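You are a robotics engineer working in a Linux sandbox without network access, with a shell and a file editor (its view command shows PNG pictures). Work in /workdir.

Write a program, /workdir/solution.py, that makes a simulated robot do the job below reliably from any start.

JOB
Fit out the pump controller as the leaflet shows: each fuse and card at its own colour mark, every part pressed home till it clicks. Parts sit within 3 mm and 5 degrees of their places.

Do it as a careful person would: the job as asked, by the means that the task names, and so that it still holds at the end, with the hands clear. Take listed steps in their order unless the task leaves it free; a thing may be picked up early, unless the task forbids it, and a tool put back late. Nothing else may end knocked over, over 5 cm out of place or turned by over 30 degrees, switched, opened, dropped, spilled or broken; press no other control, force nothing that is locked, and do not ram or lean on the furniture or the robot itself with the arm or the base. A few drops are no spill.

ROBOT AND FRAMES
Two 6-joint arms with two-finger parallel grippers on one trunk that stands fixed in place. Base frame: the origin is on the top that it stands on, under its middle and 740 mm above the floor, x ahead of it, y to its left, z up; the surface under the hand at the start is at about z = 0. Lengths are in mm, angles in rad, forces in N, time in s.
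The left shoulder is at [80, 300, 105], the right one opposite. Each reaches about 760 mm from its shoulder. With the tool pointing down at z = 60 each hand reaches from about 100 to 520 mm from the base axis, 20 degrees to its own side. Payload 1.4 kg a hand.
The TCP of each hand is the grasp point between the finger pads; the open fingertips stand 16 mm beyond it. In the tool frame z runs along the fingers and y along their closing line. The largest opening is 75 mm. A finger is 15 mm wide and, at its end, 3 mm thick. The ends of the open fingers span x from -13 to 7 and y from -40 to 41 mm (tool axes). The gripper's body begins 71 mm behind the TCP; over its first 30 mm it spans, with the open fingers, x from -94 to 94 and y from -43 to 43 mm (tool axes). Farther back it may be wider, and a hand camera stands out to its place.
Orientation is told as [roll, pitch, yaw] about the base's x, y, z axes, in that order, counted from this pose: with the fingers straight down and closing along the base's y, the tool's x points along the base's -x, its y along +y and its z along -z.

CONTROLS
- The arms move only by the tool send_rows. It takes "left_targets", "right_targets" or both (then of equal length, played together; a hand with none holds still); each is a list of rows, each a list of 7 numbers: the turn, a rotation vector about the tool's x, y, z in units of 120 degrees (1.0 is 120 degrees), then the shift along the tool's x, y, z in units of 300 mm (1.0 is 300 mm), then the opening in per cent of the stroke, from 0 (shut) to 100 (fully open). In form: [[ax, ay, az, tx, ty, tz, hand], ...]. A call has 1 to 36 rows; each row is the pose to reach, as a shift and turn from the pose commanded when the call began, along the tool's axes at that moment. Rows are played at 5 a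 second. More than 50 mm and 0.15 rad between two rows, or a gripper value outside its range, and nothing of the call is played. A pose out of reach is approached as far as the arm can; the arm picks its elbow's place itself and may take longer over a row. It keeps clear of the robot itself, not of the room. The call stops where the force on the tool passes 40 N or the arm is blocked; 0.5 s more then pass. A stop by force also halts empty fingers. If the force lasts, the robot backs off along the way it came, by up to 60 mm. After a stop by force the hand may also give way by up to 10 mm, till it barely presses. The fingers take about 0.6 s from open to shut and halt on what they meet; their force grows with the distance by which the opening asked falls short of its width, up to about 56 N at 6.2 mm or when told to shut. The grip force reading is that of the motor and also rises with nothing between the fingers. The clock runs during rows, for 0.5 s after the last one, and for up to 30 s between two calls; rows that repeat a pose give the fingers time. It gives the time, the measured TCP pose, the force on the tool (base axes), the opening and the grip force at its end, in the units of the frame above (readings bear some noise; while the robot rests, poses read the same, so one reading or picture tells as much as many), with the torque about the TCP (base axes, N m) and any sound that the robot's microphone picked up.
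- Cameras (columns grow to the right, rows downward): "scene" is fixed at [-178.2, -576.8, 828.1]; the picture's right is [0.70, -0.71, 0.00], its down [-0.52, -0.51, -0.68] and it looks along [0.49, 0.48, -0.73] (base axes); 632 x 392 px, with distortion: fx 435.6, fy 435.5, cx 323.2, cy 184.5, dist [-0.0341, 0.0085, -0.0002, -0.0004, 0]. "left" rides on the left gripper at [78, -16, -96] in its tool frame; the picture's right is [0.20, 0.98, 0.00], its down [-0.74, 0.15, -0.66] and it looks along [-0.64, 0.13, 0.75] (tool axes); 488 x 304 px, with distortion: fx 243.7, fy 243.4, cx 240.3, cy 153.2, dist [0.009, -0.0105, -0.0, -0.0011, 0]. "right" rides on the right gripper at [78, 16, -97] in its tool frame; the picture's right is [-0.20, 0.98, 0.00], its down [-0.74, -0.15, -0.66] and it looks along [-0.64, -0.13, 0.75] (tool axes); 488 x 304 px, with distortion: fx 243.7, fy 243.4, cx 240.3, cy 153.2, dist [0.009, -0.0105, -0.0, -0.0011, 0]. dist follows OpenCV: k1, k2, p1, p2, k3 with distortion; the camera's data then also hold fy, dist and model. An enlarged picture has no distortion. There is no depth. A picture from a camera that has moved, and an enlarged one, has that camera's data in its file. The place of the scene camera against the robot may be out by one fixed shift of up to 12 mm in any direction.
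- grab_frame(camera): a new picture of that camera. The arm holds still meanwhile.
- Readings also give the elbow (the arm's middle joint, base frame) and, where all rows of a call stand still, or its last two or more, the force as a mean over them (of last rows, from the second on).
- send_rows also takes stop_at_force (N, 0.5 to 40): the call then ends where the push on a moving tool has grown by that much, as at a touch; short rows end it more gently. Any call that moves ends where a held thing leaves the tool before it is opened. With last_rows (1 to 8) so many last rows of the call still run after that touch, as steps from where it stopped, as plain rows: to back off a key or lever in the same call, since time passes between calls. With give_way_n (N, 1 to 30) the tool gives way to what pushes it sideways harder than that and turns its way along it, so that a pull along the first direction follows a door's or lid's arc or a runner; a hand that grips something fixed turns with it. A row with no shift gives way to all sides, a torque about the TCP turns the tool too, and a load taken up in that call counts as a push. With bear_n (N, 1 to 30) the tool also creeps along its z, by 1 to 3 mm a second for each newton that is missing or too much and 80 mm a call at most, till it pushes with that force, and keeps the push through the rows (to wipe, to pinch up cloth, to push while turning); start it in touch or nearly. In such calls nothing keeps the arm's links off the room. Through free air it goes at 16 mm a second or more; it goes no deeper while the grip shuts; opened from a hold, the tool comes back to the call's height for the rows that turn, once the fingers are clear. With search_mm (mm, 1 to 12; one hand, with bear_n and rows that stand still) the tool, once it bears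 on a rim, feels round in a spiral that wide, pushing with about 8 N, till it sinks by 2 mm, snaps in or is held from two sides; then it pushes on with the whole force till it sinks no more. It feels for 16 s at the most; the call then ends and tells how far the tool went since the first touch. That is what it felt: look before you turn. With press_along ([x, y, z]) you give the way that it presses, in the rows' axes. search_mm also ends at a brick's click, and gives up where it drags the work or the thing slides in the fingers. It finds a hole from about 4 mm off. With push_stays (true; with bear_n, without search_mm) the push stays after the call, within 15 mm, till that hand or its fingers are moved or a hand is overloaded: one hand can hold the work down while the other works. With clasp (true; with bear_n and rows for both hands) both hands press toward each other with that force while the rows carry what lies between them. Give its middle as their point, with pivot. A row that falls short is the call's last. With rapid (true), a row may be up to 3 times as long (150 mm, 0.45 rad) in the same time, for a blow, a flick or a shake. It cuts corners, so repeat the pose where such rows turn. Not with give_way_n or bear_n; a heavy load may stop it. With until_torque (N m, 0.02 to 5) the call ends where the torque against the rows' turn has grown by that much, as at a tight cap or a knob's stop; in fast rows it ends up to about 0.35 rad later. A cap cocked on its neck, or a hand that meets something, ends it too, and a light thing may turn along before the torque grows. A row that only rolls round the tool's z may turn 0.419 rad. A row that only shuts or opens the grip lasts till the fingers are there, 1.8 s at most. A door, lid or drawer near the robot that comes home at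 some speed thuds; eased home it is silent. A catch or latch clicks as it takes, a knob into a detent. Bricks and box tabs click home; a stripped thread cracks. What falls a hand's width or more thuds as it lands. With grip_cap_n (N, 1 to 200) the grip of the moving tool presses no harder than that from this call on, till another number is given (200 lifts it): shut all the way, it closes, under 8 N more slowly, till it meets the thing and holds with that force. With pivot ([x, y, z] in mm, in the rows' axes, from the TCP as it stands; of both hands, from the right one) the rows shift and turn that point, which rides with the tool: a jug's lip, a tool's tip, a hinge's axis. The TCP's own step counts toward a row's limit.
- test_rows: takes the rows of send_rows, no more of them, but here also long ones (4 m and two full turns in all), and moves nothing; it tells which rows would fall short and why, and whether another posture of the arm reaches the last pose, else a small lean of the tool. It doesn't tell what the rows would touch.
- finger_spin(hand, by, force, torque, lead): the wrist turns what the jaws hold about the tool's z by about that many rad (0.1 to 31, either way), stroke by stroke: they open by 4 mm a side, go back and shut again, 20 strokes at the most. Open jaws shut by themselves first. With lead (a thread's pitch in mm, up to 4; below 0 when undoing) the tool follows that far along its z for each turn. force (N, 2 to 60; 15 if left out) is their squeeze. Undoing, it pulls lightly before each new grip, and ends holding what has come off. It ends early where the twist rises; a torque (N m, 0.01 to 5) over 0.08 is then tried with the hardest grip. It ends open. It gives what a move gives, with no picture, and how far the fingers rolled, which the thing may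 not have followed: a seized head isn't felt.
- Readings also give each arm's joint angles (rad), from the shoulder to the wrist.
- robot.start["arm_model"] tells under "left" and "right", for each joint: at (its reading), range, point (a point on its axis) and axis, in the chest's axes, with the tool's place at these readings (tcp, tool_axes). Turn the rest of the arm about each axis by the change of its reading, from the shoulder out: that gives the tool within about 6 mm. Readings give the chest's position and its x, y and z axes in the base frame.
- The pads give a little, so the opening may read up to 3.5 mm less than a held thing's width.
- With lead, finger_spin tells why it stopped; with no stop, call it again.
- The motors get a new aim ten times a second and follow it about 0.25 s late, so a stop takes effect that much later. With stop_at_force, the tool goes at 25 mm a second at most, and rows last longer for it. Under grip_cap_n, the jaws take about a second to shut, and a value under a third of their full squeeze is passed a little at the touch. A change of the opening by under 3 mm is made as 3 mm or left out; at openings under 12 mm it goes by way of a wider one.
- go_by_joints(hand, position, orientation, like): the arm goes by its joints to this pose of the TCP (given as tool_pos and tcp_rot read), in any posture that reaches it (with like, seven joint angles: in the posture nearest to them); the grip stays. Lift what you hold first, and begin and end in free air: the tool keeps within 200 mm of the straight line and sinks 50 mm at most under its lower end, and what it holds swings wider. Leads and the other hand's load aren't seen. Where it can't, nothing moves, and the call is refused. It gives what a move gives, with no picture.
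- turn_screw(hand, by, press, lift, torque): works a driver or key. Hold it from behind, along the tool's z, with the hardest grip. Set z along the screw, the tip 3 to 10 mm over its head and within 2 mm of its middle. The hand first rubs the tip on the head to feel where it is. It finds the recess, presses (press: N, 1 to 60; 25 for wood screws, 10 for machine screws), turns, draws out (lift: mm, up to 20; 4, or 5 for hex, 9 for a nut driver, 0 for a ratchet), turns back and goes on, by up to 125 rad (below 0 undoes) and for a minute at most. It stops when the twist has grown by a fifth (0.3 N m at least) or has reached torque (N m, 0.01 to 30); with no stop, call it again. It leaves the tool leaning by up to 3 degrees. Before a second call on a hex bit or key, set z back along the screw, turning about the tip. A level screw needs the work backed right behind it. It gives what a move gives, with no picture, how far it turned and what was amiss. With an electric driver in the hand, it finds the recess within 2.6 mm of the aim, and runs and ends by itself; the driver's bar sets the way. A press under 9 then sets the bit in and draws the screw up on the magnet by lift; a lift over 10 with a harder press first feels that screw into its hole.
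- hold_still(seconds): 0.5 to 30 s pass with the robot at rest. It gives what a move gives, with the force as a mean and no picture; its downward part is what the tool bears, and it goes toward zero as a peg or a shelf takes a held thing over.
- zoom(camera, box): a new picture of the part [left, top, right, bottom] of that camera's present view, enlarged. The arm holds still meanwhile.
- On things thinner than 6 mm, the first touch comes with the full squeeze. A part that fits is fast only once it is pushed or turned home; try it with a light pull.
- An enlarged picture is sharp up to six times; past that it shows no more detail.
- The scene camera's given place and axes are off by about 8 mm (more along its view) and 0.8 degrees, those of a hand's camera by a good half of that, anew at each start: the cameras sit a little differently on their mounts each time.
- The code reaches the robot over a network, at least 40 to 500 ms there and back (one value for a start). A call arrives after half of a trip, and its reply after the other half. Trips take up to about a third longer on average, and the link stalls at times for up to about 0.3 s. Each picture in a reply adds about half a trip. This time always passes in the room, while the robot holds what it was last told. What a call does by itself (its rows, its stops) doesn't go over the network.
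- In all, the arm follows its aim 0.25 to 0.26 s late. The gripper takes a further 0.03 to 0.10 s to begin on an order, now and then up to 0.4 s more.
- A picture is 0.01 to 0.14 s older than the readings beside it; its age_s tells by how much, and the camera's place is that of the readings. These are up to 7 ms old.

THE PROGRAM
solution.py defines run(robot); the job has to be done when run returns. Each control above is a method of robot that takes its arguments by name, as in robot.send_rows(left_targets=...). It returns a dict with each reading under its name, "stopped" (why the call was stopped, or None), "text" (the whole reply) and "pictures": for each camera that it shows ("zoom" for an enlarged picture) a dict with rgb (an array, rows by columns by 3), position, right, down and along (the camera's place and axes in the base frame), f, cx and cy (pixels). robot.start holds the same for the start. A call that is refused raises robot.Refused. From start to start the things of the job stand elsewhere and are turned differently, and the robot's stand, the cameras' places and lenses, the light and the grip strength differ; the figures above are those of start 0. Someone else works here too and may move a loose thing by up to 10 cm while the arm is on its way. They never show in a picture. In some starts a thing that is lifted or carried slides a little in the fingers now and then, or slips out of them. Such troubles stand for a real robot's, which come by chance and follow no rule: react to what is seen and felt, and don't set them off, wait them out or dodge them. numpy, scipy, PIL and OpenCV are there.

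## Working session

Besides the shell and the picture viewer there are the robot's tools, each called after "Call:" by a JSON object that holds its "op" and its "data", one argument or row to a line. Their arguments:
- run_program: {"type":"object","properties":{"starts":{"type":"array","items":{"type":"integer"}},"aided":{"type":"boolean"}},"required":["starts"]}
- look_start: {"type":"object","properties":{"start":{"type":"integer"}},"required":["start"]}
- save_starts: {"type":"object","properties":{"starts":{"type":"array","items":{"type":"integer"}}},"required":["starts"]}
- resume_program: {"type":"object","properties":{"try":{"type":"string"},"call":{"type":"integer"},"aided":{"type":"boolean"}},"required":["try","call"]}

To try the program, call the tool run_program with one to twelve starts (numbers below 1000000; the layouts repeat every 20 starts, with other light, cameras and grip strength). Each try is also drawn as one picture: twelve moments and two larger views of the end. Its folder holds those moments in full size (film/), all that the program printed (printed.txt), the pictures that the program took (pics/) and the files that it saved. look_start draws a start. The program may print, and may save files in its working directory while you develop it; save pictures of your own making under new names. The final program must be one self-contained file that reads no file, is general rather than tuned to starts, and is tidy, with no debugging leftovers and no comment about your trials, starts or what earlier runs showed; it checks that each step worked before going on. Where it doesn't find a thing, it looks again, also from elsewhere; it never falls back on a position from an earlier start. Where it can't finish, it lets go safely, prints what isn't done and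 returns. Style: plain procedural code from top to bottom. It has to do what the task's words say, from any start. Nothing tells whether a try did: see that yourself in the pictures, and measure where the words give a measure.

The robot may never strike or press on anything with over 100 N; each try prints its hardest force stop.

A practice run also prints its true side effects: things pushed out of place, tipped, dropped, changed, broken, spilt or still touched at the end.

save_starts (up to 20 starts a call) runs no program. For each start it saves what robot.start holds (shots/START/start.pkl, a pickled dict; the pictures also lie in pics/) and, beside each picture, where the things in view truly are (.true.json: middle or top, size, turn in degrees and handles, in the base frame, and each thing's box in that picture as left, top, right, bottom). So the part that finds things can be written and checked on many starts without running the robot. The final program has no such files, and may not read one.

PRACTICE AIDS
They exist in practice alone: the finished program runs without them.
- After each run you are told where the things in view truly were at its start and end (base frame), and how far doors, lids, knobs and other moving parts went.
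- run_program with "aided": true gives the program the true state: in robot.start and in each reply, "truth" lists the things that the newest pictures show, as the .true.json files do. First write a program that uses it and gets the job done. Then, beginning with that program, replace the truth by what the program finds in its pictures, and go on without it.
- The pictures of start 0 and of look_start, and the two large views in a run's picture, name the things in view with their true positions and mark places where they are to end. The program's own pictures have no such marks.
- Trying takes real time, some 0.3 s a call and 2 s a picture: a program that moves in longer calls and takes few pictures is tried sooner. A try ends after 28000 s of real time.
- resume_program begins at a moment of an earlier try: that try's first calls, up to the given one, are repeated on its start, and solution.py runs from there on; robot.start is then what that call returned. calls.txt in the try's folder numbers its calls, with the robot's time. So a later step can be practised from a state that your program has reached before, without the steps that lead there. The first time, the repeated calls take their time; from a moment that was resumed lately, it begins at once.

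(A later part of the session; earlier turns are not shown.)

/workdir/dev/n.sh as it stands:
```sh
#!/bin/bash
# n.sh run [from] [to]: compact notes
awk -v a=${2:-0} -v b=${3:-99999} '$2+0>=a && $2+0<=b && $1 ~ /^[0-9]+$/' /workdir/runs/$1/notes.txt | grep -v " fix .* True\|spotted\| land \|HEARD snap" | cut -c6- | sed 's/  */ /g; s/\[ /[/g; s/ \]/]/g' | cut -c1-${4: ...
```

View /workdir/v/s.png

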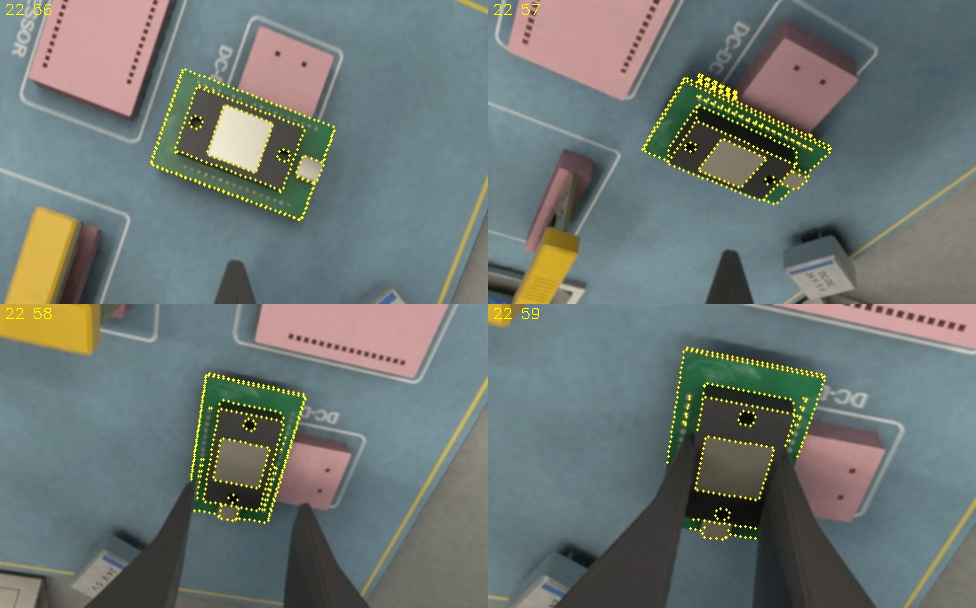

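```bash
cd /workdir; dev/n.sh 015_start20 100 | grep -v "crept\|giver pushed\|eased\|watcher"
```

```text
 174.3 p42 TRY wireless 1
 204.0 p43 study wireless [-139.42 387.73 8.6] [-0. 0. 1.] [1472.12 933.2 695.1] 0.87 0.46 0.87
 208.7 p44 study wireless [-139.32 387.8 8.01] [-0. -0. 1.] [1608.74 892.34 874.24] 0.95 0.49 1.02
 208.7 p44 plan wireless 6.55 ('left', 'x', 0.72, 1.2) ('right', 'y', 0.38, 1.5) ('left', 'x', 0.72, 1.3)
 213.9 p45 before pick 0.54 1.43 [0.51 -0.32 -0.03 -0.02 -0.1 0.51]
 213.9 p45 pick left 5 11.32 [0. 0.01 -1.] [-141.97 389.74 27.39]
 223.5 p45 shut 18.90 19.80
 225.5 p46 in hand 0.65 1.74 367 [-0.17 1.08 -0.28 -0.06 0.16 -0.17] -0.20
 225.5 p46 plan wireless 5.29 ('left', 'x', 0.6, 0.0) ('right', 'y', 0.37, 1.6) ('left', 'x', 0.72, 1.3)
 230.9 p47 in hand 0.61 0.31 374 [-1.05 0.19 -0.67 0.11 0.09 -0.14] -0.20
 236.3 p48 to take 0.53 0.42 155 [-1.52 -1.82 -0.04 0.54 0.27 1.7]
 244.8 p48 shut 23.80 25.00
 251.9 p49 in hand 0.68 0.61 274 [-0.17 0.43 0.14 -0.26 -0.03 -0.19] 0.00
 251.9 p49 plan wireless 2.59 ('right', 'y', 0.38, 0.0) ('left', 'x', 0.72, 1.3)
 255.2 p50 in hand 0.71 0.60 279 [-0.2 -0.08 0.01 -0.01 -0.05 -0.05] 0.00
 264.0 p51 to take 0.63 2.25 143 [-0.24 0.49 -0.29 3. 2.45 -0.03]
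 273.6 p51 shut 18.70 19.80
 281.3 p52 in hand 0.66 1.90 388 [1.2 1.35 0.57 -1.23 -0.02 0.86] 0.00
 281.3 p52 plan wireless 1.20 ('left', 'x', 0.72, 1.2)
 285.7 p54 in hand 0.52 2.13 395 [0.51 0.07 0.22 -0.09 0. 0.18] 0.20
 295.2 p56 watched True 0.63 1.22 127 [-0.19 -0.18 0.06 -0.08 -0.48 -0.63]
 301.1 p56 PUSH wireless 0 True [-1.99 -1.43 0.06 -0.24 0.73 0.06] [0. 0.]
 305.6 p57 seated? wireless 0.59 1.94 [-2.57 -1.14 -0.55 0.01 0.05 0.82]
 305.6 p57 RESULT wireless True
 305.6 p57 TRY red fuse 1
 314.7 p58 study red fuse [-28.67 -300.49 11.41] [1. 0. -0.04] [1519.53 1283.19 855.24] 2.75 0.73 2.75
 319.6 p59 study red fuse [-28.58 -300.67 10.6] [1. 0.01 -0.02] [1349.02 730.92 275.76] 2.28 0.69 1.82
 319.6 p59 plan red fuse 4.77 ('right', 'y', 0.34, 2.3) ('left', 'x', 0.9, 0.9)
 328.6 p60 before pick 0.68 2.63 [0.1 -0.48 0.24 -0.06 0.07 0.18]
 328.6 p60 pick right 2 0.82 [-0.01 -0.03 -1.] [-31.37 -305.25 24.42]
 336.6 p60 shut 17.90 18.20
 338.7 p61 in hand 0.62 2.57 147 [0.5 -1.61 -1.33 -0.28 -0.08 -0.] 0.00
 338.7 p61 plan red fuse 2.36 ('right', 'y', 0.35, 0.0) ('left', 'x', 0.9, 0.9)
 343.4 p62 in hand 0.65 2.42 147 [0.6 4.82 -1.32 0.29 -0.1 -0.37] 0.00
 351.2 p63 to take 0.51 0.00 26 [0.1 -0.01 -0.91 3.38 0.6 -1.18]
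 360.2 p64 in hand 0.67 2.42 148 [0.38 0.98 -1.5 0.49 -0.06 -0.72] 0.00
 360.2 p64 plan red fuse 2.34 ('right', 'y', 0.29, 0.0) ('left', 'x', 0.9, 0.9)
 362.9 p65 in hand 0.67 2.47 148 [0.45 0.12 -1.44 0.16 -0. -0.23] 0.00
 371.4 p66 to take 0.46 -2.12 45 [-1.67 -0.86 -1.36 7.12 2.78 -3.41]
 380.6 p67 in hand 0.68 2.46 147 [0.44 -0.09 -1.41 0.2 0.05 -0.35] 0.00
 380.6 p67 plan red fuse 2.38 ('right', 'y', 0.25, 0.0) ('left', 'x', 0.9, 0.9)
 383.6 p68 in hand 0.64 2.64 149 [0.44 0.35 -1.42 0.12 0.05 -0.11] 0.00
 391.4 p69 to take 0.67 -1.50 23 [0.37 -0.5 -1.04 1.72 1.85 -1.42]
 400.4 p70 in hand 0.64 2.67 147 [0.46 0.03 -1.35 0.1 0.07 -0.18] 0.00
 400.4 p70 plan red fuse 2.40 ('right', 'y', 0.22, 0.0) ('left', 'x', 0.9, 0.9)
 403.1 p71 in hand 0.64 2.42 149 [0.43 0.04 -1.41 0. 0.05 0.01] 0.00
 411.1 p72 to take 0.55 -2.14 34 [-0.05 -0.33 -0.33 0.51 1.23 -1.83]
 419.9 p73 in hand 0.64 2.43 147 [0.49 0.04 -1.31 0.01 0.05 -0.] 0.00
 419.9 p73 plan red fuse 2.39 ('right', 'y', 0.22, 0.0) ('left', 'x', 0.9, 0.9)
 422.6 p74 in hand 0.64 2.52 149 [0.4 -0.08 -1.32 0.01 0.07 -0.06] 0.00
 430.8 p75 to take 0.63 -2.25 30 [-0.28 -0.46 0.16 1.84 0.92 -2.58]
 440.1 p76 in hand 0.64 2.53 148 [0.41 -0.09 -1.28 0.05 0.07 -0.09] 0.00
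 440.1 p76 plan red fuse 2.40 ('right', 'y', 0.22, 0.0) ('left', 'x', 0.9, 0.9)
 443.0 p77 in hand 0.68 2.44 149 [0.46 0.16 -1.33 -0.01 0.07 0.02] 0.00
 451.3 p78 to take 0.32 -2.45 45 [-0.72 -0.75 0.99 -4.56 3. -1.84]
 460.5 p79 in hand 0.69 2.45 147 [0.44 -0.13 -1.3 -0.01 0.08 -0.01] 0.00
 460.5 p79 plan red fuse 2.40 ('right', 'y', 0.22, 0.0) ('left', 'x', 0.9, 0.9)
 462.9 p80 in hand 0.67 2.27 149 [0.42 0.23 -1.3 -0.01 0.04 0.06] 0.00
 471.2 p81 to take 0.35 -2.55 50 [-0.62 -0.58 -1.59 7.85 2.63 -5.3]
 480.2 p82 in hand 0.67 2.28 146 [0.4 -0. -1.27 -0.04 0.03 0.06] 0.00
 480.2 p82 plan red fuse 2.39 ('right', 'y', 0.22, 0.0) ('left', 'x', 0.9, 0.9)
 483.0 p83 in hand 0.65 2.55 149 [0.48 -0.38 -1.2 0. 0.08 -0.05] 0.00
 491.1 p84 to take 0.63 0.00 27 [0.01 -0.53 0.11 1.76 1.03 -2.33]
 500.1 p85 in hand 0.66 2.55 147 [0.47 -0.09 -1.16 0.04 0.08 -0.09] 0.00
 500.1 p85 plan red fuse 2.40 ('right', 'y', 0.22, 0.0) ('left', 'x', 0.9, 0.9)
 503.0 p86 in hand 0.67 2.60 149 [0.42 0.38 -1.21 -0.01 0.03 0.06] 0.00
 508.3 p87 to take 0.54 2.33 59 [0.22 -0.26 -0.52 -0.84 -0.2 -1.74]
 516.3 p87 shut 4.20 5.05
 536.0 p88 put down red fuse [-225.37 26.06 11.15] 6
 536.0 p88 RESULT red fuse False
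 536.0 p88 TRY red fuse 2
 539.0 p89 fix left False 0.00 0 12.19 [0. 0. 0.] [-0. 0. 0.]
 539.0 p90 study red fuse [-224.77 23.69 3.97] [1. 0.05 -0.04] [1271.54 629.45 603.53] 2.16 0.70 2.16
 547.6 p91 fix right False 0.00 0 15.94 [0. 0. 0.] [0. 0. -0.]
 547.6 p92 study red fuse [-224.83 23.28 2.51] [-1. -0. 0.02] [1209.38 761.33 265.34] 2.14 0.70 2.12
 547.6 p92 plan red fuse 6.91 ('right', 'y', 0.33, 1.9) ('left', 'x', 0.86, 0.3) ('right', 'y', 0.56, 1.7)
 553.7 p93 fix right False 0.00 0 7.91 [0. 0. 0.] [0. -0. -0.]
 553.7 p94 before pick 0.66 1.77 [-0.73 0.4 -0.29 -0.33 -0.05 0.18]
 553.7 p94 pick right 5 0.23 [-0.24 -0.01 -0.97] [-211.93 23.24 16.17]
 560.8 p94 Traceback (most recent call last):
 560.8 p94 cpu 67.57 wall 895.65 MB 341.66
```

```bash
cd /workdir; ls; wc -l src/*.py; cat dev/n.sh; cat dev/sub.py; cat dev/part.py; cat build.py
```

```text
build.py
dev
pics
runs
shots
solution.py
src
start0
v
    62 src/a_geom.py
    87 src/b_kit.py
   265 src/c_vision.py
    73 src/d_parts.py
   276 src/e_find.py
   147 src/f_arm.py
   179 src/g_space.py
    99 src/h_move.py
   306 src/i_look.py
    95 src/j_grasp.py
   175 src/k_survey.py
   190 src/l_plan.py
   165 src/m_work.py
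   153 src/n_seat.py
    76 src/z_main.py
  2348 total
#!/bin/bash
# n.sh run [from] [to]: compact notes
awk -v a=${2:-0} -v b=${3:-99999} '$2+0>=a && $2+0<=b && $1 ~ /^[0-9]+$/' /workdir/runs/$1/notes.txt | grep -v " fix .* True\|spotted\| land \|HEARD snap" | cut -c6- | sed 's/  */ /g; s/\[ /[/g; s/ \]/]/g' | cut -c1-${4:-150}
LIMIT = 560
SUBSETS = {20: "wireless,red fuse,converter,plug", 22: "plug,processor,cooler,fuse", 24: "green fuse,relay,red card", 28: "converter,plug,white card,relay",
           32: "card,card,fuse,relay", 26: "converter,processor,cooler,plug", 31: "relay,fuse,card,plug", 37: "fuse,converter,plug,card"}

def fit_parts(job):
    start = int(os.getcwd().split("start")[-1]); _LOG["limit"] = LIMIT
    keep("lay", [p["T"] for p in job["parts"]]); keep("arms", job["arms"])
    for word in SUBSETS[start].split(","):
        group = [p for p in job["parts"] if word in p["name"] and not p["home"] and not p["tries"]]
        part = min(group, key=lambda p: 0 if p["T"] is None else -apply(p["T"], p["model"]["middle"])[2])
        while not part["home"] and part["tries"] < 3:
            try_part(job, part)
import sys,glob,re
main=sys.argv[1] if len(sys.argv)>1 else None
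files=sorted(f for f in glob.glob('/workdir/src/*.py') )
s='\n\n'.join(open(f).read() for f in files)
if main=='final':
    s=re.sub(r'(?m)^ *(note|snap)\(.*\n','',s)
else:
    s='import os\nos.environ["OPENBLAS_NUM_THREADS"]=os.environ["OMP_NUM_THREADS"]="1"\n'+s
    for m in sys.argv[1:]: s+='\n\n'+open(m).read()
    s+=open('/workdir/dev/hooks.py').read()
open('/workdir/solution.py','w').write(s); compile(s,'solution.py','exec'); print(len(s.splitlines()),'lines')
```

```bash
cd /workdir; cat src/a_geom.py src/b_kit.py
```

```text
import functools
import itertools
import math

import cv2
import numpy as np
from scipy.spatial.transform import Rotation

EX, EY, EZ = np.eye(3)
DOWN = np.diag([-1.0, 1.0, -1.0])
DEG = np.pi / 180


# ---------------------------------------------------------------- rigid motions

def turn(vector):
    return cv2.Rodrigues(np.asarray(vector, float))[0]


def turn_vector(matrix):
    return Rotation.from_matrix(matrix[..., :3, :3]).as_rotvec()


def pose(rotation=np.eye(3), place=(0, 0, 0)):
    T = np.eye(4)
    T[:3, :3] = rotation
    T[:3, 3] = place
    return T


def shift(x, y=None, z=None):
    return pose(place=x if y is None else (x, y, z))


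def inverse(T):
    out = np.zeros_like(T)
    out[..., :3, :3] = np.swapaxes(T[..., :3, :3], -1, -2)
    out[..., :3, 3] = -(out[..., :3, :3] @ T[..., :3, 3:])[..., 0]
    out[..., 3, 3] = 1
    return out


def apply(T, points):
    return points @ np.swapaxes(T[..., :3, :3], -1, -2) + (T[:3, 3] if T.ndim == 2 else T[..., None, :3, 3])


def about(point, vector):
    R = turn(vector)
    return pose(R, point - R @ point)


def unit(v):
    return v / (np.linalg.norm(v, axis=-1, keepdims=True) + 1e-12)


def gap(A, B, point=np.zeros(3)):
    """Distance (mm) at a body point and angle (degrees) between two poses."""
    return np.linalg.norm(apply(A, point) - apply(B, point)), np.linalg.norm(turn_vector(inverse(A) @ B)) / DEG


def some(table, chosen):
    return {key: column[chosen] for key, column in table.items()}
# ---------------------------------------------------------------- the kit, as boxes
# The kit's frame has its origin on the bench under the backplane's middle; x points away from the robot.

COLOURS = {
    "table": (.58, .58, .58), "mat": (.41, .50, .57), "pcb": (.17, .27, .40), "pink": (.78, .58, .62),
    "black": (.19, .20, .21), "hole": (.08, .08, .08), "grey": (.48, .49, .51), "steel": (.62, .62, .62),
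    "white": (.80, .80, .78), "green": (.26, .55, .26), "red": (.75, .18, .16), "yellow": (.78, .62, .15),
    "blue": (.16, .33, .66), "card": (.15, .38, .22), "gold": (.65, .50, .20), "purple": (.42, .14, .38),
    "orange": (.80, .42, .15), "maroon": (.32, .22, .23), "brass": (.50, .38, .12), "pit": (.12, .22, .12),
    "metal": (.62, .62, .62), "print": (.40, .40, .41), "hidden": (.15, .15, .15)}
ALBEDO = np.array(list(COLOURS.values()), np.float32)
TABLE, MAT, HIDDEN = 0, 1, len(COLOURS) - 1
FICKLE = np.isin(list(COLOURS), ("metal", "gold", "print"))
BENCH = (-300, -660), (240, 600)
MAT_TOP, BOARD_TOP = 8.0, 21.3


def block(colour, x, y, long_x, long_y, bottom, top):
    return [(colour, (x - long_x / 2, y - long_y / 2, bottom), (x + long_x / 2, y + long_y / 2, top))]


def paint(colour, x, y, long_x, long_y, z):
    return block(colour, x, y, long_x, long_y, z, z + 0.03)


def frame(colour, x, y, long_x, long_y, wall, bottom, top, corner=0):
    rows = []
    for side in (-1, 1):
        rows += block(colour, x + side * (long_x - wall) / 2, y, wall, long_y - 2 * corner, bottom, top)
        rows += block(colour, x, y + side * (long_y - wall) / 2, long_x - 2 * corner, wall, bottom, top)
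    return rows


HOLES = {
    "card": [(0, 8.5, 2.25, 30.65), (0, -17, 2.25, 13.65)],
    "converter": [(x, 11, 1.65, 1.65) for x in (-5, 5)] + [(x, -11, 1.65, 1.65) for x in (-8, 0, 8)],
    "relay": [(8.4, 0, 1.5, 7), (0, 8.4, 7, 1.5), (0, -8.4, 7, 1.5), (-7, 0, 7, 1.5)],
    "fuse": [(0, y, 1.5, 5.8) for y in (-4.6, 4.6)],
    "processor": [(x, (8.5 - i) * 2.54, 1.43, 1.43) for x, n in ((14, 16), (-14, 18)) for i in range(n)],
    "wireless": [((i - 4.5) * 2.54, y, 1.43, 1.43) for y, n in ((9.5, 10), (-9.5, 8)) for i in range(n)],
    "cooler": [(0, y, 3.65, 3.65) for y in (-15.5, 15.5)]}
FUSE_COLOURS, CARD_COLOURS = ("red", "yellow", "blue", "green"), ("red", "white", "yellow")
CHANNELS = [-14 - 36 * i for i in range(4)]
# Sockets and holders: kind, middle of the top face, size.
SOCKETS = ([("wireless", (-50, 32, 30), (30, 25)), ("converter", (54, 30, 30), (25, 32)),
            ("processor", (-50, 98, 30), (33, 52))]
           + [("fuse", (2, y, 30), (11, 24)) for y in CHANNELS]
           + [("plug", (-50, y, 31.1), (10.9, 23.1)) for y in CHANNELS]
           + [("relay", (54, y, 34.1), (29.3, 29.3)) for y in CHANNELS]
           + [("card", (x, 98, 31.1), (9, 59.7)) for x in (66, 35, 4)])
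HOLDERS = ([("converter", (116.5, 321.9, 17), (28.1, 35.1)), ("processor", (52.6, 321.9, 17), (36.1, 55.1)),
            ("cooler", (-9.3, 321.9, 15), (25.1, 41.1)), ("wireless", (-73.2, 321.9, 17), (33.1, 28.1))]
           + [("card", (x, 221.9, 17.9), (12.2, 63.2)) for x in (66.7, 0.8, -65.1)]
           + [(kind, (x, y, top), size) for y in (-191.8, -247.8, -303.8, -357.8) for kind, x, top, size in
              (("relay", 64.7, 20.9, (32.2, 32.2)), ("fuse", -5.2, 16.9, (14.1, 27.1)), ("plug", -67.1, 17.9, (13.8, 26.1)))])
PRINTED_FRAMES = [(116.3, 321.8, 37.2, 49.2), (52.5, 321.8, 45.1, 69.4), (-9.4, 321.8, 35.3, 53.2), (-73.2, 321.8, 45.3, 41.2),
                  (0.6, 221.9, 161, 81.4), (64.5, -274.9, 47.2, 207.2), (-5.3, -274.9, 31.3, 207.2), (-68.2, -274.9, 33.2, 207.2)]


def socket_rows(kind, place, size, bottom, colour, hole_colour):
    x, y, top = place
    if kind == "plug":
        return frame(colour, x, y, *size, (size[0] - 7.03) / 2, bottom, top)
    rows = block(colour, x, y, *size, bottom, top)
    for dx, dy, long_x, long_y in HOLES[kind]:
        rows += paint(hole_colour, x + dx, y + dy, long_x, long_y, top)
    return rows


def kit_rows():
    rows = block("black", 44.4, 0, 327.6, 768, 0, 7.9) + paint("mat", 44.4, 0, 327.6, 768, 7.94)
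    rows += frame("yellow", 44.4, 0, 321.2, 761, 1.8, MAT_TOP, MAT_TOP + 0.03, 5)
    for printed in PRINTED_FRAMES:
        rows += frame("white", *printed, 1.3, MAT_TOP, MAT_TOP + 0.03, 3)
    for a, b in itertools.product((-1, 1), repeat=2):
        rows += block("white", a * 96 - 0.2, b * 147.9, 4.6, 21, MAT_TOP, 12.4)
        rows += block("white", a * 87.85 - 0.2, b * 156.1, 21, 4.6, MAT_TOP, 12.4)
    for holder in HOLDERS:
        rows += socket_rows(*holder, MAT_TOP, "pink", "maroon")
    rows += block("steel", -0.2, 0, 185.1, 305.3, MAT_TOP, 13.4) + block("pcb", -0.1, 0, 169.9, 290, 19.7, BOARD_TOP)
    for socket in SOCKETS:
        rows += socket_rows(*socket, BOARD_TOP, {"relay": "grey", "plug": "green"}.get(socket[0], "black"), "hole")
    for colour, y in zip(FUSE_COLOURS, CHANNELS):
        rows += paint(colour, -7.05, y, 4.2, 22.2, BOARD_TOP) + paint("black", -27.7, y, 4.5, 7.5, BOARD_TOP)
    for colour, x in zip(CARD_COLOURS, (66, 35, 4)):
        rows += paint(colour, x, 134.5, 9.3, 7.25, BOARD_TOP)
    return rows + paint("black", -11.7, 34, 7.1, 14.4, BOARD_TOP) + block("hidden", 4, 34, 8, 19, BOARD_TOP, 33)
```

```bash
cd /workdir; cat src/d_parts.py src/f_arm.py src/g_space.py src/h_move.py
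```

```text
# ---------------------------------------------------------------- the parts, as boxes
# A part's frame has its origin where it meets the top of its socket, and the kit's axes once it is fitted.

CHIP = 0, -1.6, 22, 38


def pins(kind, colour, length, top=0):
    return [block(colour, x, y, long_x - 0.65, long_y - 0.65, -length, top)[0] for x, y, long_x, long_y in HOLES[kind]]


def part_rows(kind, own):
    if kind == "fuse":
        return block(own, 0, 0, 4.3, 18.2, 0, 9.4) + block(own, 0, 0, 5.05, 19, 9.4, 11.9) + pins(kind, "metal", 7.1)
    if kind == "plug":
        rows = block("green", 0, 0, 6.35, 18.8, -7.9, 0) + block("green", -1.9, 0, 13.9, 20.3, 0, 12.5) + block("green", -1.2, 0, 12.5, 20.3, 12.5, 15)
        for y in np.arange(-1.5, 2) * 5.08:
            rows += paint("pit", -1.1, y, 3.2, 3.2, 15) + block("pit", -8.86, y, 0.03, 3.4, 4.8, 8.2)
        return rows
    if kind == "relay":
        return (block("grey", 0, 0, 25.5, 25.5, 0, 3) + block("black", 0, 0, 25.3, 25.3, 3, 25.9) + pins(kind, "metal", 10.9)
                + paint("print", 0.5, 0, 19, 19, 25.9) + paint("orange", -11, 0, 1.9, 16.8, 25.9))
    if kind == "card":
        return block("card", 0, 0, 1.6, 64, 0, 26.9) + block(own, 0, 0, 10.9, 63.6, 26.9, 35.8) + pins(kind, "gold", 7.8)
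    if kind == "converter":
        return (block("metal", 0, 0, 24.8, 31.8, 0.4, 12) + block("white", 0, 0, 22.9, 29.9, 12, 12.9)
                + paint("blue", 0, 12.9, 21, 2.8, 12.9) + pins(kind, "gold", 7, 0.4))
    if kind == "wireless":
        return block("purple", 0, 0, 34, 25, 2, 3.7) + block("metal", -3.05, 0, 19.8, 14.8, 3.7, 8.9) + pins(kind, "gold", 7, 4.7)
    if kind == "processor":
        rows = block("card", 0, 0, 34, 55.8, 2, 3.7) + block("black", *CHIP, 3.7, 10.9) + block("metal", 0, 24.2, 7.2, 7.7, 3.7, 6.2)
        for _, y, long_x, long_y in HOLES["cooler"]:
            rows += paint("hole", 0, CHIP[1] + y, long_x, long_y, 10.9)
        return rows + paint("metal", *CHIP[:2], 17.2, 17.2, 10.9) + pins(kind, "gold", 7, 4.7)
    fins = [block("brass", 0, y, 21.9, 1.55, 2.85, 14.8)[0] for y in np.linspace(-18.25, 18.25, 9)]
    return block("brass", 0, 0, 21.9, 38, 0, 2.85) + fins + pins(kind, "black", 6)


def skin(model, step):
    """Points all over a model's boxes."""
    points = []
    for low, high in zip(model["lo"][model["hard"]], model["hi"][model["hard"]]):
        ticks = [np.linspace(a, b, int(np.ceil((b - a) / step)) + 1) if b - a > 1.3 else [(a + b) / 2] for a, b in zip(low, high)]
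        grid = np.stack(np.meshgrid(*ticks), -1).reshape(-1, 3)
        points.append(grid[(np.minimum(grid - low, high - grid) < 0.7).any(1)])
    return np.concatenate(points)


def part_model(name):
    """Twins are the turns that leave a part as it is; mistakes are those that a picture may confuse with it."""
    kind = name.split()[-1]
    model = solid(part_rows(kind, name.split()[0]))
    middle, half = model["middle"], pose(turn(np.pi * EZ))
    mistakes = {"relay": [pose(turn(k * np.pi / 2 * EZ)) for k in (1, 2, 3)], "fuse": [about(middle, np.pi * EY)],
                "cooler": [about(middle, np.pi * EY)], "plug": [about(middle, np.pi * axis) for axis in (EX, EZ)]}
    return dict(model, kind=kind, skin=skin(model, 5), twins=[np.eye(4), half][:1 + (kind in ("fuse", "cooler"))],
                mistakes=mistakes.get(kind, [about(middle, np.pi * EZ)]))


ORDER = (["wireless", "converter", "processor", "cooler"] + [colour + " fuse" for colour in FUSE_COLOURS]
         + ["plug"] * 4 + ["relay"] * 4 + [colour + " card" for colour in CARD_COLOURS])
MODELS = {name: part_model(name) for name in ORDER}
KIT = solid(kit_rows())
GROUND = {key: KIT[key][KIT["hard"]] for key in ("lo", "hi")}


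def seats(name):
    """Where a part may be fitted; the cooler goes on the processor."""
    kind = MODELS[name]["kind"]
    if kind == "cooler":
        return [seats("processor")[0] @ shift(0, CHIP[1], 10.9)]
    places = [shift(top) for each, top, _ in SOCKETS if each == kind]
    marks = {"fuse": FUSE_COLOURS, "card": CARD_COLOURS}.get(kind)
    return [places[marks.index(name.split()[0])]] if marks else places
# ---------------------------------------------------------------- the arm's kinematics
# Joint angles here: bearing, shoulder, elbow and wrist pitch, wrist swing and roll; all zero for an arm stretched ahead.

SIDES = {"left": 1, "right": -1}
SHOULDER_OUT, SHOULDER_UP, UPPER_ARM, FOREARM, WRIST = 20.0, 105.0, 264.0, 252.2, 74.1
WRIST_IN_TOOL = np.array([-44.0, 0, -166.2])
TIP = np.array([0, 0, 16.0])


def spun(axis, angle):
    R = np.zeros(np.shape(angle) + (3, 3))
    a, b = (axis + 1) % 3, (axis + 2) % 3
    R[..., axis, axis] = 1
    R[..., a, a] = R[..., b, b] = np.cos(angle)
    R[..., b, a], R[..., a, b] = np.sin(angle), -np.sin(angle)
    return R


def linkage(q):
    """Points on the joints, their axes and the tool's pose, from the arm's foot. Takes one posture or many."""
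    q = np.moveaxis(q, -1, 0)
    plane = spun(2, q[0])
    upper, fore, link = (plane @ spun(1, pitch) for pitch in np.cumsum(q[1:4], 0))
    shoulder = plane @ (SHOULDER_OUT, 0, SHOULDER_UP)
    elbow = shoulder + UPPER_ARM * upper[..., 0]
    wrist = elbow + FOREARM * fore[..., 0]
    centre = wrist + WRIST * link[..., 0]
    T = np.zeros(q.shape[1:] + (4, 4))
    T[..., :3, :3] = link @ spun(1, np.pi / 2) @ spun(0, q[4]) @ spun(2, q[5])
    T[..., :3, 3], T[..., 3, 3] = centre - T[..., :3, :3] @ WRIST_IN_TOOL, 1
    axes = plane[..., 2], plane[..., 1], plane[..., 1], plane[..., 1], -link[..., 2], T[..., :3, 2]
    return np.stack([shoulder * EZ, shoulder, elbow, wrist, centre, centre], -2), np.stack(axes, -2), T


def forward(q):
    return linkage(q)[2]


def backward(T):
    """The joint angles for tool poses, elbow up; out of reach, the elbow comes out straight."""
    centre = T[..., :3, 3] + T[..., :3, :3] @ WRIST_IN_TOOL
    bearing = np.arctan2(centre[..., 1], centre[..., 0])
    R = spun(2, -bearing) @ T[..., :3, :3]
    pitch = np.arctan2(-R[..., 2, 2], R[..., 0, 2])
    pitch += 2 * np.pi * (pitch < -2)
    R = spun(1, -pitch - np.pi / 2) @ R
    out = np.hypot(centre[..., 0], centre[..., 1]) - WRIST * np.cos(pitch) - SHOULDER_OUT
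    up = centre[..., 2] + WRIST * np.sin(pitch) - SHOULDER_UP
    elbow = np.arccos(np.clip((out ** 2 + up ** 2 - UPPER_ARM ** 2 - FOREARM ** 2) / (2 * UPPER_ARM * FOREARM), -1, 1))
    shoulder = -np.arctan2(up, out) - np.arctan2(FOREARM * np.sin(elbow), UPPER_ARM + FOREARM * np.cos(elbow))
    shoulder -= 2 * np.pi * (shoulder > 1)
    swing, roll = np.arctan2(-R[..., 1, 2], R[..., 2, 2]), np.arctan2(-R[..., 0, 1], R[..., 0, 0])
    return np.stack([bearing, shoulder, elbow, pitch - shoulder - elbow, swing, roll], -1)


def gravity_torques(q):
    """The torques (N m) that the weights of the wrist and the hand put on the joints."""
    points, axes, T = linkage(q)
    masses = (((points[..., 1, :] + points[..., 2, :]) / 2, 1.0, 2), ((points[..., 2, :] + points[..., 3, :]) / 2, 0.8, 3),
              (points[..., 4, :], 0.75, 4), (T[..., :3, :] @ (-40, 0, -85, 1), 0.7, 6))
    return sum((np.cross(place[..., None, :] - points, -9.81e-3 * mass * EZ) * axes).sum(-1) * (np.arange(6) < moved_by)
               for place, mass, moved_by in masses)


# ---------------------------------------------------------------- what the readings really mean
# A Kalman filter per arm learns, from its camera's pictures: the foot's place (0:6), joint offsets (6:12), sag under
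# the arm's weight (12:18), the camera's mount (18:24) and what is left over near the present posture (24:30).

FIRST_DOUBT = np.r_[np.array([0.6, 0.6, 1.5]) * DEG, 20, 20, 4, np.array([0.7, 0.7, 0.7, 2.5, 2.5, 2.5]) * DEG,
                    np.array([0.001, 0.05, 0.05, 0.6, 0.4, 0.001]) * DEG, [0.5 * DEG] * 3, [5] * 3, [0.18 * DEG] * 3, [0.6] * 3]
LEFT_OVER = slice(24, 30)
CREEP = np.r_[0, 0, 0.01 * DEG, 0.06, 0.06, np.zeros(25)]


def read_pose(reply, name):
    return pose(Rotation.from_euler("xyz", reply[name + "_tcp_rot"]).as_matrix() @ DOWN, reply[name + "_tool_pos"])


def camera_pose(picture):
    axes = Rotation.from_matrix(np.array([picture["right"], picture["down"], picture["along"]]).T).as_matrix()
    return pose(axes, picture["position"])


def new_arm(name, start, stand):
    foot = shift(60, 300 * SIDES[name], 0)
    arm = dict(name=name, foot=foot, base=stand @ foot, state=np.zeros(30), doubt=np.diag(FIRST_DOUBT ** 2),
               mount=inverse(read_pose(start, name)) @ camera_pose(start["pictures"][name]),
               opening=FULL_OPENING, part=None, hues=[], fixes=0)
    take_reading(arm, start)
    arm["fixed_at"] = arm["q"]
    return arm


def take_reading(arm, reply):
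    arm.update(q=backward(inverse(arm["foot"]) @ read_pose(reply, arm["name"])), width=reply[arm["name"] + "_width"])


def nearness(arm, q):
    return np.exp(-0.5 * np.sum((q - arm["fixed_at"]) ** 2, -1) / 0.45 ** 2)


def base_pose(arm, state):
    return arm["base"] @ pose(turn(state[:3]), state[3:6])


def tool_pose(arm, q=None, state=None):
    q, state = arm["q"] if q is None else q, arm["state"] if state is None else state
    T = base_pose(arm, state) @ forward(q + state[6:12] + state[12:18] * gravity_torques(q))
    return nudge(T, state[LEFT_OVER] * nearness(arm, q), TIP) if q.ndim == 1 else T


def mount_pose(arm, state=None):
    return nudge(np.eye(4), (arm["state"] if state is None else state)[18:24], TIP) @ arm["mount"]


def posture(arm, T):
    """The joint readings at which the tool truly has these poses."""
    state = arm["state"]
    true = backward(inverse(base_pose(arm, state)) @ T)
    q = true - state[6:12] - state[12:18] * gravity_torques(true - state[6:12])
    return q + true - backward(inverse(base_pose(arm, state)) @ tool_pose(arm, q)) if q.ndim == 1 else q


def forget(arm):
    """Let the local remainder fade with the way that the arm has gone; the kit may have crept, too."""
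    keep = np.ones(30)
    keep[LEFT_OVER] = 0.985 * nearness(arm, arm["q"])
    arm["state"], arm["fixed_at"] = arm["state"] * keep, arm["q"]
    arm["doubt"] = arm["doubt"] * np.outer(keep, keep) + np.diag((1 - keep ** 2) * FIRST_DOUBT ** 2 + CREEP ** 2)


def sensitivity(arm, seen, pivot):
    """A pose that depends on the filter's state, and how it moves with that state."""
    T = seen(arm["state"])
    moves = inverse(T) @ np.array([seen(arm["state"] + step) for step in np.diag(FIRST_DOUBT * 1e-3)])
    return T, np.c_[turn_vector(moves), moves[:, :3] @ np.r_[pivot, 1] - pivot].T / (FIRST_DOUBT * 1e-3)


def learn(arm, seen, pivot, fit):
    """Take in a pose that was fitted with the filter's own forecast as its prior."""
    for last in (False, False, True):
        T, H = sensitivity(arm, seen, pivot)
        prior = np.linalg.inv(H @ arm["doubt"] @ H.T)
        gain = arm["doubt"] @ H.T @ prior
        arm["state"] = arm["state"] + gain @ departure(T, fit["T"], pivot)
        if last:
            arm["doubt"] = arm["doubt"] - gain @ (np.linalg.inv(prior) - np.linalg.inv(prior + fit["info"])) @ gain.T
# ---------------------------------------------------------------- the hand's shape

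FINGER_DEPTH = np.array([-16, -14.5, -8, 0, 8, 16, 25, 34, 43, 51, 60])
FINGER_BACK = np.array([-3.9, -5.5, -11.4, -17.9, -25.1, -32.6, -41.9, -54, -68, -91.5, -94])
FINGER_THICK = np.array([1.7, 2.95, 3.83, 5.13, 6.1, 8.14, 11.7, 15.2, 19, 21, 23])
HAND_BOXES = np.array([((-94, -43, -81), (9, 43, -59)), ((-91, -28, -140), (-16, 28, -81)), ((-16, -30, -125), (98, 30, -88))], float)
FULL_OPENING = 75.0


def finger_section(z):
    """Back edge, front edge and thickness of a finger at a height along the tool."""
    return np.interp(-z, FINGER_DEPTH, FINGER_BACK), 7 + (16 - z) / 25, np.interp(-z, FINGER_DEPTH, FINGER_THICK)


def signed(*excess):
    return np.sqrt(sum(np.maximum(e, 0) ** 2 for e in excess)) + np.minimum(functools.reduce(np.maximum, excess), 0)


def box_gap(points, low, high):
    return signed(*np.moveaxis(np.maximum(low - points, points - high), -1, 0))


def finger_gap(points, shut, wide):
    """Distance from points in the tool's frame to the room that the fingers sweep between two openings."""
    x, y, z = points[..., 0], np.abs(points[..., 1]), points[..., 2]
    back, front, thick = finger_section(z)
    return signed(np.maximum(z - 16, -60 - z), np.maximum((back - x) * 0.75, x - front), np.maximum(shut / 2 - y, y - wide / 2 - thick))


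def hand_gap(points, shut, wide):
    return functools.reduce(np.minimum, [box_gap(points, *box) for box in HAND_BOXES], finger_gap(points, shut, wide))


def hand_skin():
    """Points on the shut hand, and the way that each goes as it opens."""
    points = []
    for z, count in ((16, 4), (12, 3), (7, 3), (1, 4), (-7, 3), (-16, 4), (-28, 4), (-40, 4), (-51, 4)):
        back, front, thick = finger_section(z)
        points += [(x, side * y, z, side) for x in np.linspace(back, front, count) for y in (0, thick) for side in (-1, 1)]
    for (low, high), counts in zip(HAND_BOXES, ((4, 3, 2), (2, 2, 2), (3, 2, 2))):
        points += [point + (0,) for point in itertools.product(*map(np.linspace, low, high, counts))]
    points = np.array(points, np.float32)
    return points[:, :3], points[:, 3:] * EY.astype(np.float32)


HAND_SKIN, HAND_SPREAD = hand_skin()


def hand_points(width):
    return HAND_SKIN + HAND_SPREAD * np.asarray(width, np.float32)[..., None, None] / 2


@functools.lru_cache(None)
def hand_mask(width, margin):
    """The hand as boxes that hide what lies behind them."""
    rows = [("hidden", HAND_BOXES[0, 0] - margin, HAND_BOXES[0, 1] + margin)]
    heights = 16, 14, 11, 8, 4, 0, -4, -8, -12, -16, -21, -26, -31, -36, -42, -48, -60
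    for top, bottom in zip(heights, heights[1:]):
        back, front, thick = finger_section(bottom)
        inner = width / 2 - min(margin, 0.2 + margin / 2)
        rows += [("hidden", (back - margin, inner, bottom), (front + margin, width / 2 + thick + margin, top + margin)),
                 ("hidden", (back - margin, -width / 2 - thick - margin, bottom), (front + margin, -inner, top + margin))]
    return solid(rows)


# ---------------------------------------------------------------- room to move

LOWEST = np.array([-2.0, -3.05, 0.2, -1.28, -1.4, -2.04])
HIGHEST = np.array([2.0, 0.3, 2.75, 1.765, 1.4, 2.04])
BALL_RADII = np.array([52, 45, 40, 40, 52, 46, 40, 40, 40, 46, 46, 36, 38, 32, 26, 28, 28, 28, 28, 30, 20])
HAND_BALLS = np.array([(-44, 0, -125), (-50, 0, -95), (80, 0, -107), (25, 0, -105), (-72, 22, -65), (-72, -22, -65),
                       (-12, 22, -65), (-12, -22, -65), (-22, 0, -28), (-4, 0, 0)], float)
SHELF = np.array([(10, 425, 335), (430, 1100, 520)], float)
TRAVEL_HEIGHT = 76.0


def joint_room(q):
    return np.minimum(q - LOWEST, HIGHEST - q).min(-1)


def balls(arm, q):
    """The middles of balls that cover the arm, from its foot to its fingertips."""
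    points, axes, T = linkage(q + arm["state"][6:12])
    foot, shoulder, elbow, wrist, centre = np.moveaxis(points, -2, 0)[:5]
    along = unit(wrist - elbow)
    corner = elbow + 14 * along + 58 * np.cross(along, axes[..., 2, :])
    links = [foot * 0.45, shoulder] + [shoulder + (elbow - shoulder) * share for share in (0.33, 0.66, 1)]
    links += [corner + (wrist - corner) * share for share in (0, 0.25, 0.5, 0.75, 1)] + [centre - 22 * axes[..., 4, :]]
    return apply(base_pose(arm, arm["state"]), np.concatenate([np.stack(links, -2), apply(T, HAND_BALLS)], -2))


def room_gap(arm, q):
    """How far the arm stays from the walls, the shelf, the leaflet, the camera's stand and the bench."""
    middles = balls(arm, q)
    x, y, z = np.moveaxis(middles, -1, 0)
    leaflet = signed((222 + 0.41 * z - x) * 0.925, np.abs(y) - 235, z - 300)
    gaps = functools.reduce(np.minimum, [415 - x, y + 695, leaflet, box_gap(middles, *SHELF)]) - BALL_RADII
    stand = apply(arm["base"] @ inverse(arm["foot"]), np.linspace((-10, 20, 20), (-169, 18, 569), 7))
    pole = np.linalg.norm(middles[..., None, :] - stand, axis=-1).min(-1) - 50 - BALL_RADII
    return functools.reduce(np.minimum, [gaps.min(-1), pole.min(-1), (z - BALL_RADII)[..., 4:12].min(-1) - 50])


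def own_gap(arm, q):
    """How far the hand stays from its own arm's foot and upper arm."""
    middles = balls(arm, q)
    gaps = np.linalg.norm(middles[..., 11:, None, :] - middles[..., None, :4, :], axis=-1) - BALL_RADII[11:, None] - BALL_RADII[:4]
    return gaps.min((-1, -2))


def arms_gap(arm, q, other, other_q):
    """How far two arms stay apart, leaving out hand against hand."""
    gaps = np.linalg.norm(balls(arm, q)[..., None, :] - balls(other, other_q)[..., None, :, :], axis=-1) - BALL_RADII[:, None] - BALL_RADII
    gaps[..., 12:, 12:] = 1e3
    return gaps.min((-1, -2))


def load_points(arm):
    """Points on the hand and on what it holds, in the tool's frame."""
    points = hand_points(max(arm["width"], arm["opening"]))
    return points if arm["part"] is None else np.r_[points, apply(arm["in_hand"], arm["part"]["model"]["skin"])]


def path_gap(arm, other, path):
    """For each posture: the least distance to the room and to the other arm, less what is wanted there."""
    T, other_T = tool_pose(arm, path), tool_pose(other)
    gaps = np.minimum(np.minimum(room_gap(arm, path), own_gap(arm, path)) - 6, arms_gap(arm, path, other, other["q"]) - 8)
    for i in np.flatnonzero(np.linalg.norm(T[:, :3, 3] - other_T[:3, 3], axis=1) < 330):
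        between = inverse(other_T) @ T[i]
        gaps[i] = min(gaps[i], hand_gap(apply(between, load_points(arm)), 0, other["width"]).min() - 8,
                      hand_gap(apply(inverse(between), load_points(other)), 0, arm["width"]).min() - 8)
    return gaps


def lowest_point(arm, T):
    return (T[..., 2, :3] @ load_points(arm).T).min(-1) + T[..., 2, 3]


def spread(corners, step=0.06):
    """Postures along straight lines between the given ones."""
    legs = [np.linspace(a, b, int(np.abs(b - a).max() / step) + 2)[1:] for a, b in zip(corners, corners[1:])]
    return np.concatenate([corners[:1]] + legs)


def raised(arm, q):
    """A posture above the given one, high enough to travel; far out, the tool has to lean and draw in for that."""
    T = tool_pose(arm, q)
    if lowest_point(arm, T) >= TRAVEL_HEIGHT:
        return q
    out = unit((T[:3, 3] - arm["base"][:3, 3]) * (1, 1, 0))
    for lean, inward in itertools.product(range(0, 50, 6), (0, 25)):
        high = shift(-inward * out) @ about(apply(T, TIP), lean * DEG * np.cross(out, EZ)) @ T
        above = posture(arm, shift(0, 0, TRAVEL_HEIGHT + 3 - lowest_point(arm, high)) @ high)
        if joint_room(above) > 0:
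            break
    return np.clip(above, LOWEST, HIGHEST)


def tucked(bearing, roll=0.0):
    return np.array([bearing, -2.0, 1.85, 1.38, 0, roll])


def route(arm, other, goal):
    """A free way to a posture, or None."""
    first, last = raised(arm, arm["q"]), raised(arm, goal)
    middle, up = (first + last) / 2, np.array([0, -0.2, -0.05, 0, 0, 0])
    detours = [[], [middle + up * 0.5], [middle + up * 1.2], [tucked(middle[0], middle[5])], [last + up], [first + up],
               [tucked(first[0], first[5]), tucked(last[0], last[5])]]
    chance = np.random.default_rng(0)
    detours += [[end + chance.normal(0, scatter, 6) * (1, 0.6, 0.6, 1, 1, 1) for end in ends]
                for scatter in np.linspace(0.15, 0.6, 40) for ends in ((middle,), (first, last))]
    allowed = min(0, path_gap(arm, other, np.array([arm["q"], first, last, goal])).min() - 1)
    if path_gap(arm, other, np.array([last, goal])).min() < -6:
        return None
    for detour in detours:
        if all(joint_room(via) > 0 for via in detour):
            path = spread([first] + detour + [last])
            if lowest_point(arm, tool_pose(arm, path)).min() > TRAVEL_HEIGHT - 4 and path_gap(arm, other, path).min() > allowed:
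                return spread([arm["q"], first] + detour + [last, goal], 0.02)
    return None
# ---------------------------------------------------------------- moving

def other_arm(job, arm):
    return job["arms"]["right" if arm["name"] == "left" else "left"]


def send(job, arm, steps, opening=None, **options):
    """Play poses that are given in the tool's present axes. A part that has left the fingers counts as lost."""
    if opening is not None:
        arm["opening"] = float(np.clip(opening, 0, FULL_OPENING))
    steps = np.array(steps)
    rows = np.c_[turn_vector(steps) / (120 * DEG), steps[:, :3, 3] / 300, np.full(len(steps), arm["opening"] * 100 / FULL_OPENING)]
    try:
        reply = job["robot"].send_rows(**{arm["name"] + "_targets": rows.tolist()}, **options)
    except job["robot"].Refused as refusal:
        note("REFUSED", refusal)
        return dict(stopped=str(refusal))
    for each in job["arms"].values():
        take_reading(each, reply)
        if each["part"] is not None and each["width"] < 0.3:
            note("LOST", each["part"]["name"], tool_pose(each)[:3, 3])
            each["part"].update(T=None, place=apply(tool_pose(each) @ each["in_hand"], each["part"]["model"]["middle"]))
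            each["part"] = None
    return reply


def set_fingers(job, arm, opening):
    send(job, arm, [np.eye(4)] * 2, opening)


def follow(job, arm, path, opening=None, pace=1.0):
    """Run through closely spaced postures, easing in and out. Returns why it stopped, if it did."""
    poses = forward(path)
    steps = inverse(poses[:-1]) @ poses[1:]
    cost = np.maximum(np.linalg.norm(steps[:, :3, 3], axis=1) / 44, np.linalg.norm(turn_vector(steps), axis=1) / 0.132) / pace
    clock = np.r_[0, np.cumsum(cost + 1e-6)]
    strides = np.r_[0.5, np.ones(int(np.ceil(max(clock[-1] - 1.3, 0)))), 0.55, 0.25]
    moments = np.cumsum(strides) * clock[-1] / strides.sum()
    poses = forward(np.stack([np.interp(moments, clock, angles) for angles in path.T], 1))
    origin = forward(arm["q"])
    for chunk in np.array_split(poses, (len(poses) - 1) // 36 + 1):
        reply = send(job, arm, inverse(origin) @ chunk, opening)
        origin = chunk[-1]
        if reply["stopped"]:
            return reply["stopped"]
    return None


def travel(job, arm, goal, opening=None):
    """Go to a posture over everything on the bench; the other arm makes way if it has to."""
    other = other_arm(job, arm)
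    for _ in range(3):
        path = route(arm, other, goal)
        if path is None and other["part"] is None and park(job, other):
            path = route(arm, other, goal)
        if path is None:
            return False
        if not follow(job, arm, path, opening):
            return True
    return False


def park(job, arm):
    for bearing in (0.3, 0, -0.3, 0.7):
        goal = tucked(bearing * SIDES[arm["name"]])
        if np.abs(goal - arm["q"]).max() < 0.05:
            return True
        path = route(arm, other_arm(job, arm), goal)
        if path is not None:
            return not follow(job, arm, path)
    return False


def line(start, end, count):
    step = inverse(start) @ end
    spin, tip = turn_vector(step), apply(step, TIP) - TIP
    return np.array([nudge(start, np.r_[spin, tip] * share, TIP) for share in np.linspace(0, 1, count)])


def glide(job, arm, T, opening=None, pace=0.3):
    """Move the fingertips straight to a pose."""
    path = np.array([posture(arm, step) for step in line(tool_pose(arm), T, 7)])
    return follow(job, arm, np.clip(path, LOWEST - 0.012, HIGHEST + 0.012), opening, pace)


def creep(job, arm, goal, backs):
    """Come to a pose along the tool's axis in short glides, each of which mends the last. False if something is in the way."""
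    for back in backs + (0, 0):
        if glide(job, arm, goal @ shift(0, 0, -back)):
            return False
        miss = departure(goal, tool_pose(arm), TIP)[3:]
        if back == 0 and np.abs(miss).max() < 1.3:
            break
    note("crept", miss)
    return np.linalg.norm(miss) < 3.5


def rise(job, arm, height):
    return glide(job, arm, shift(0, 0, height) @ tool_pose(arm), pace=0.25)
```

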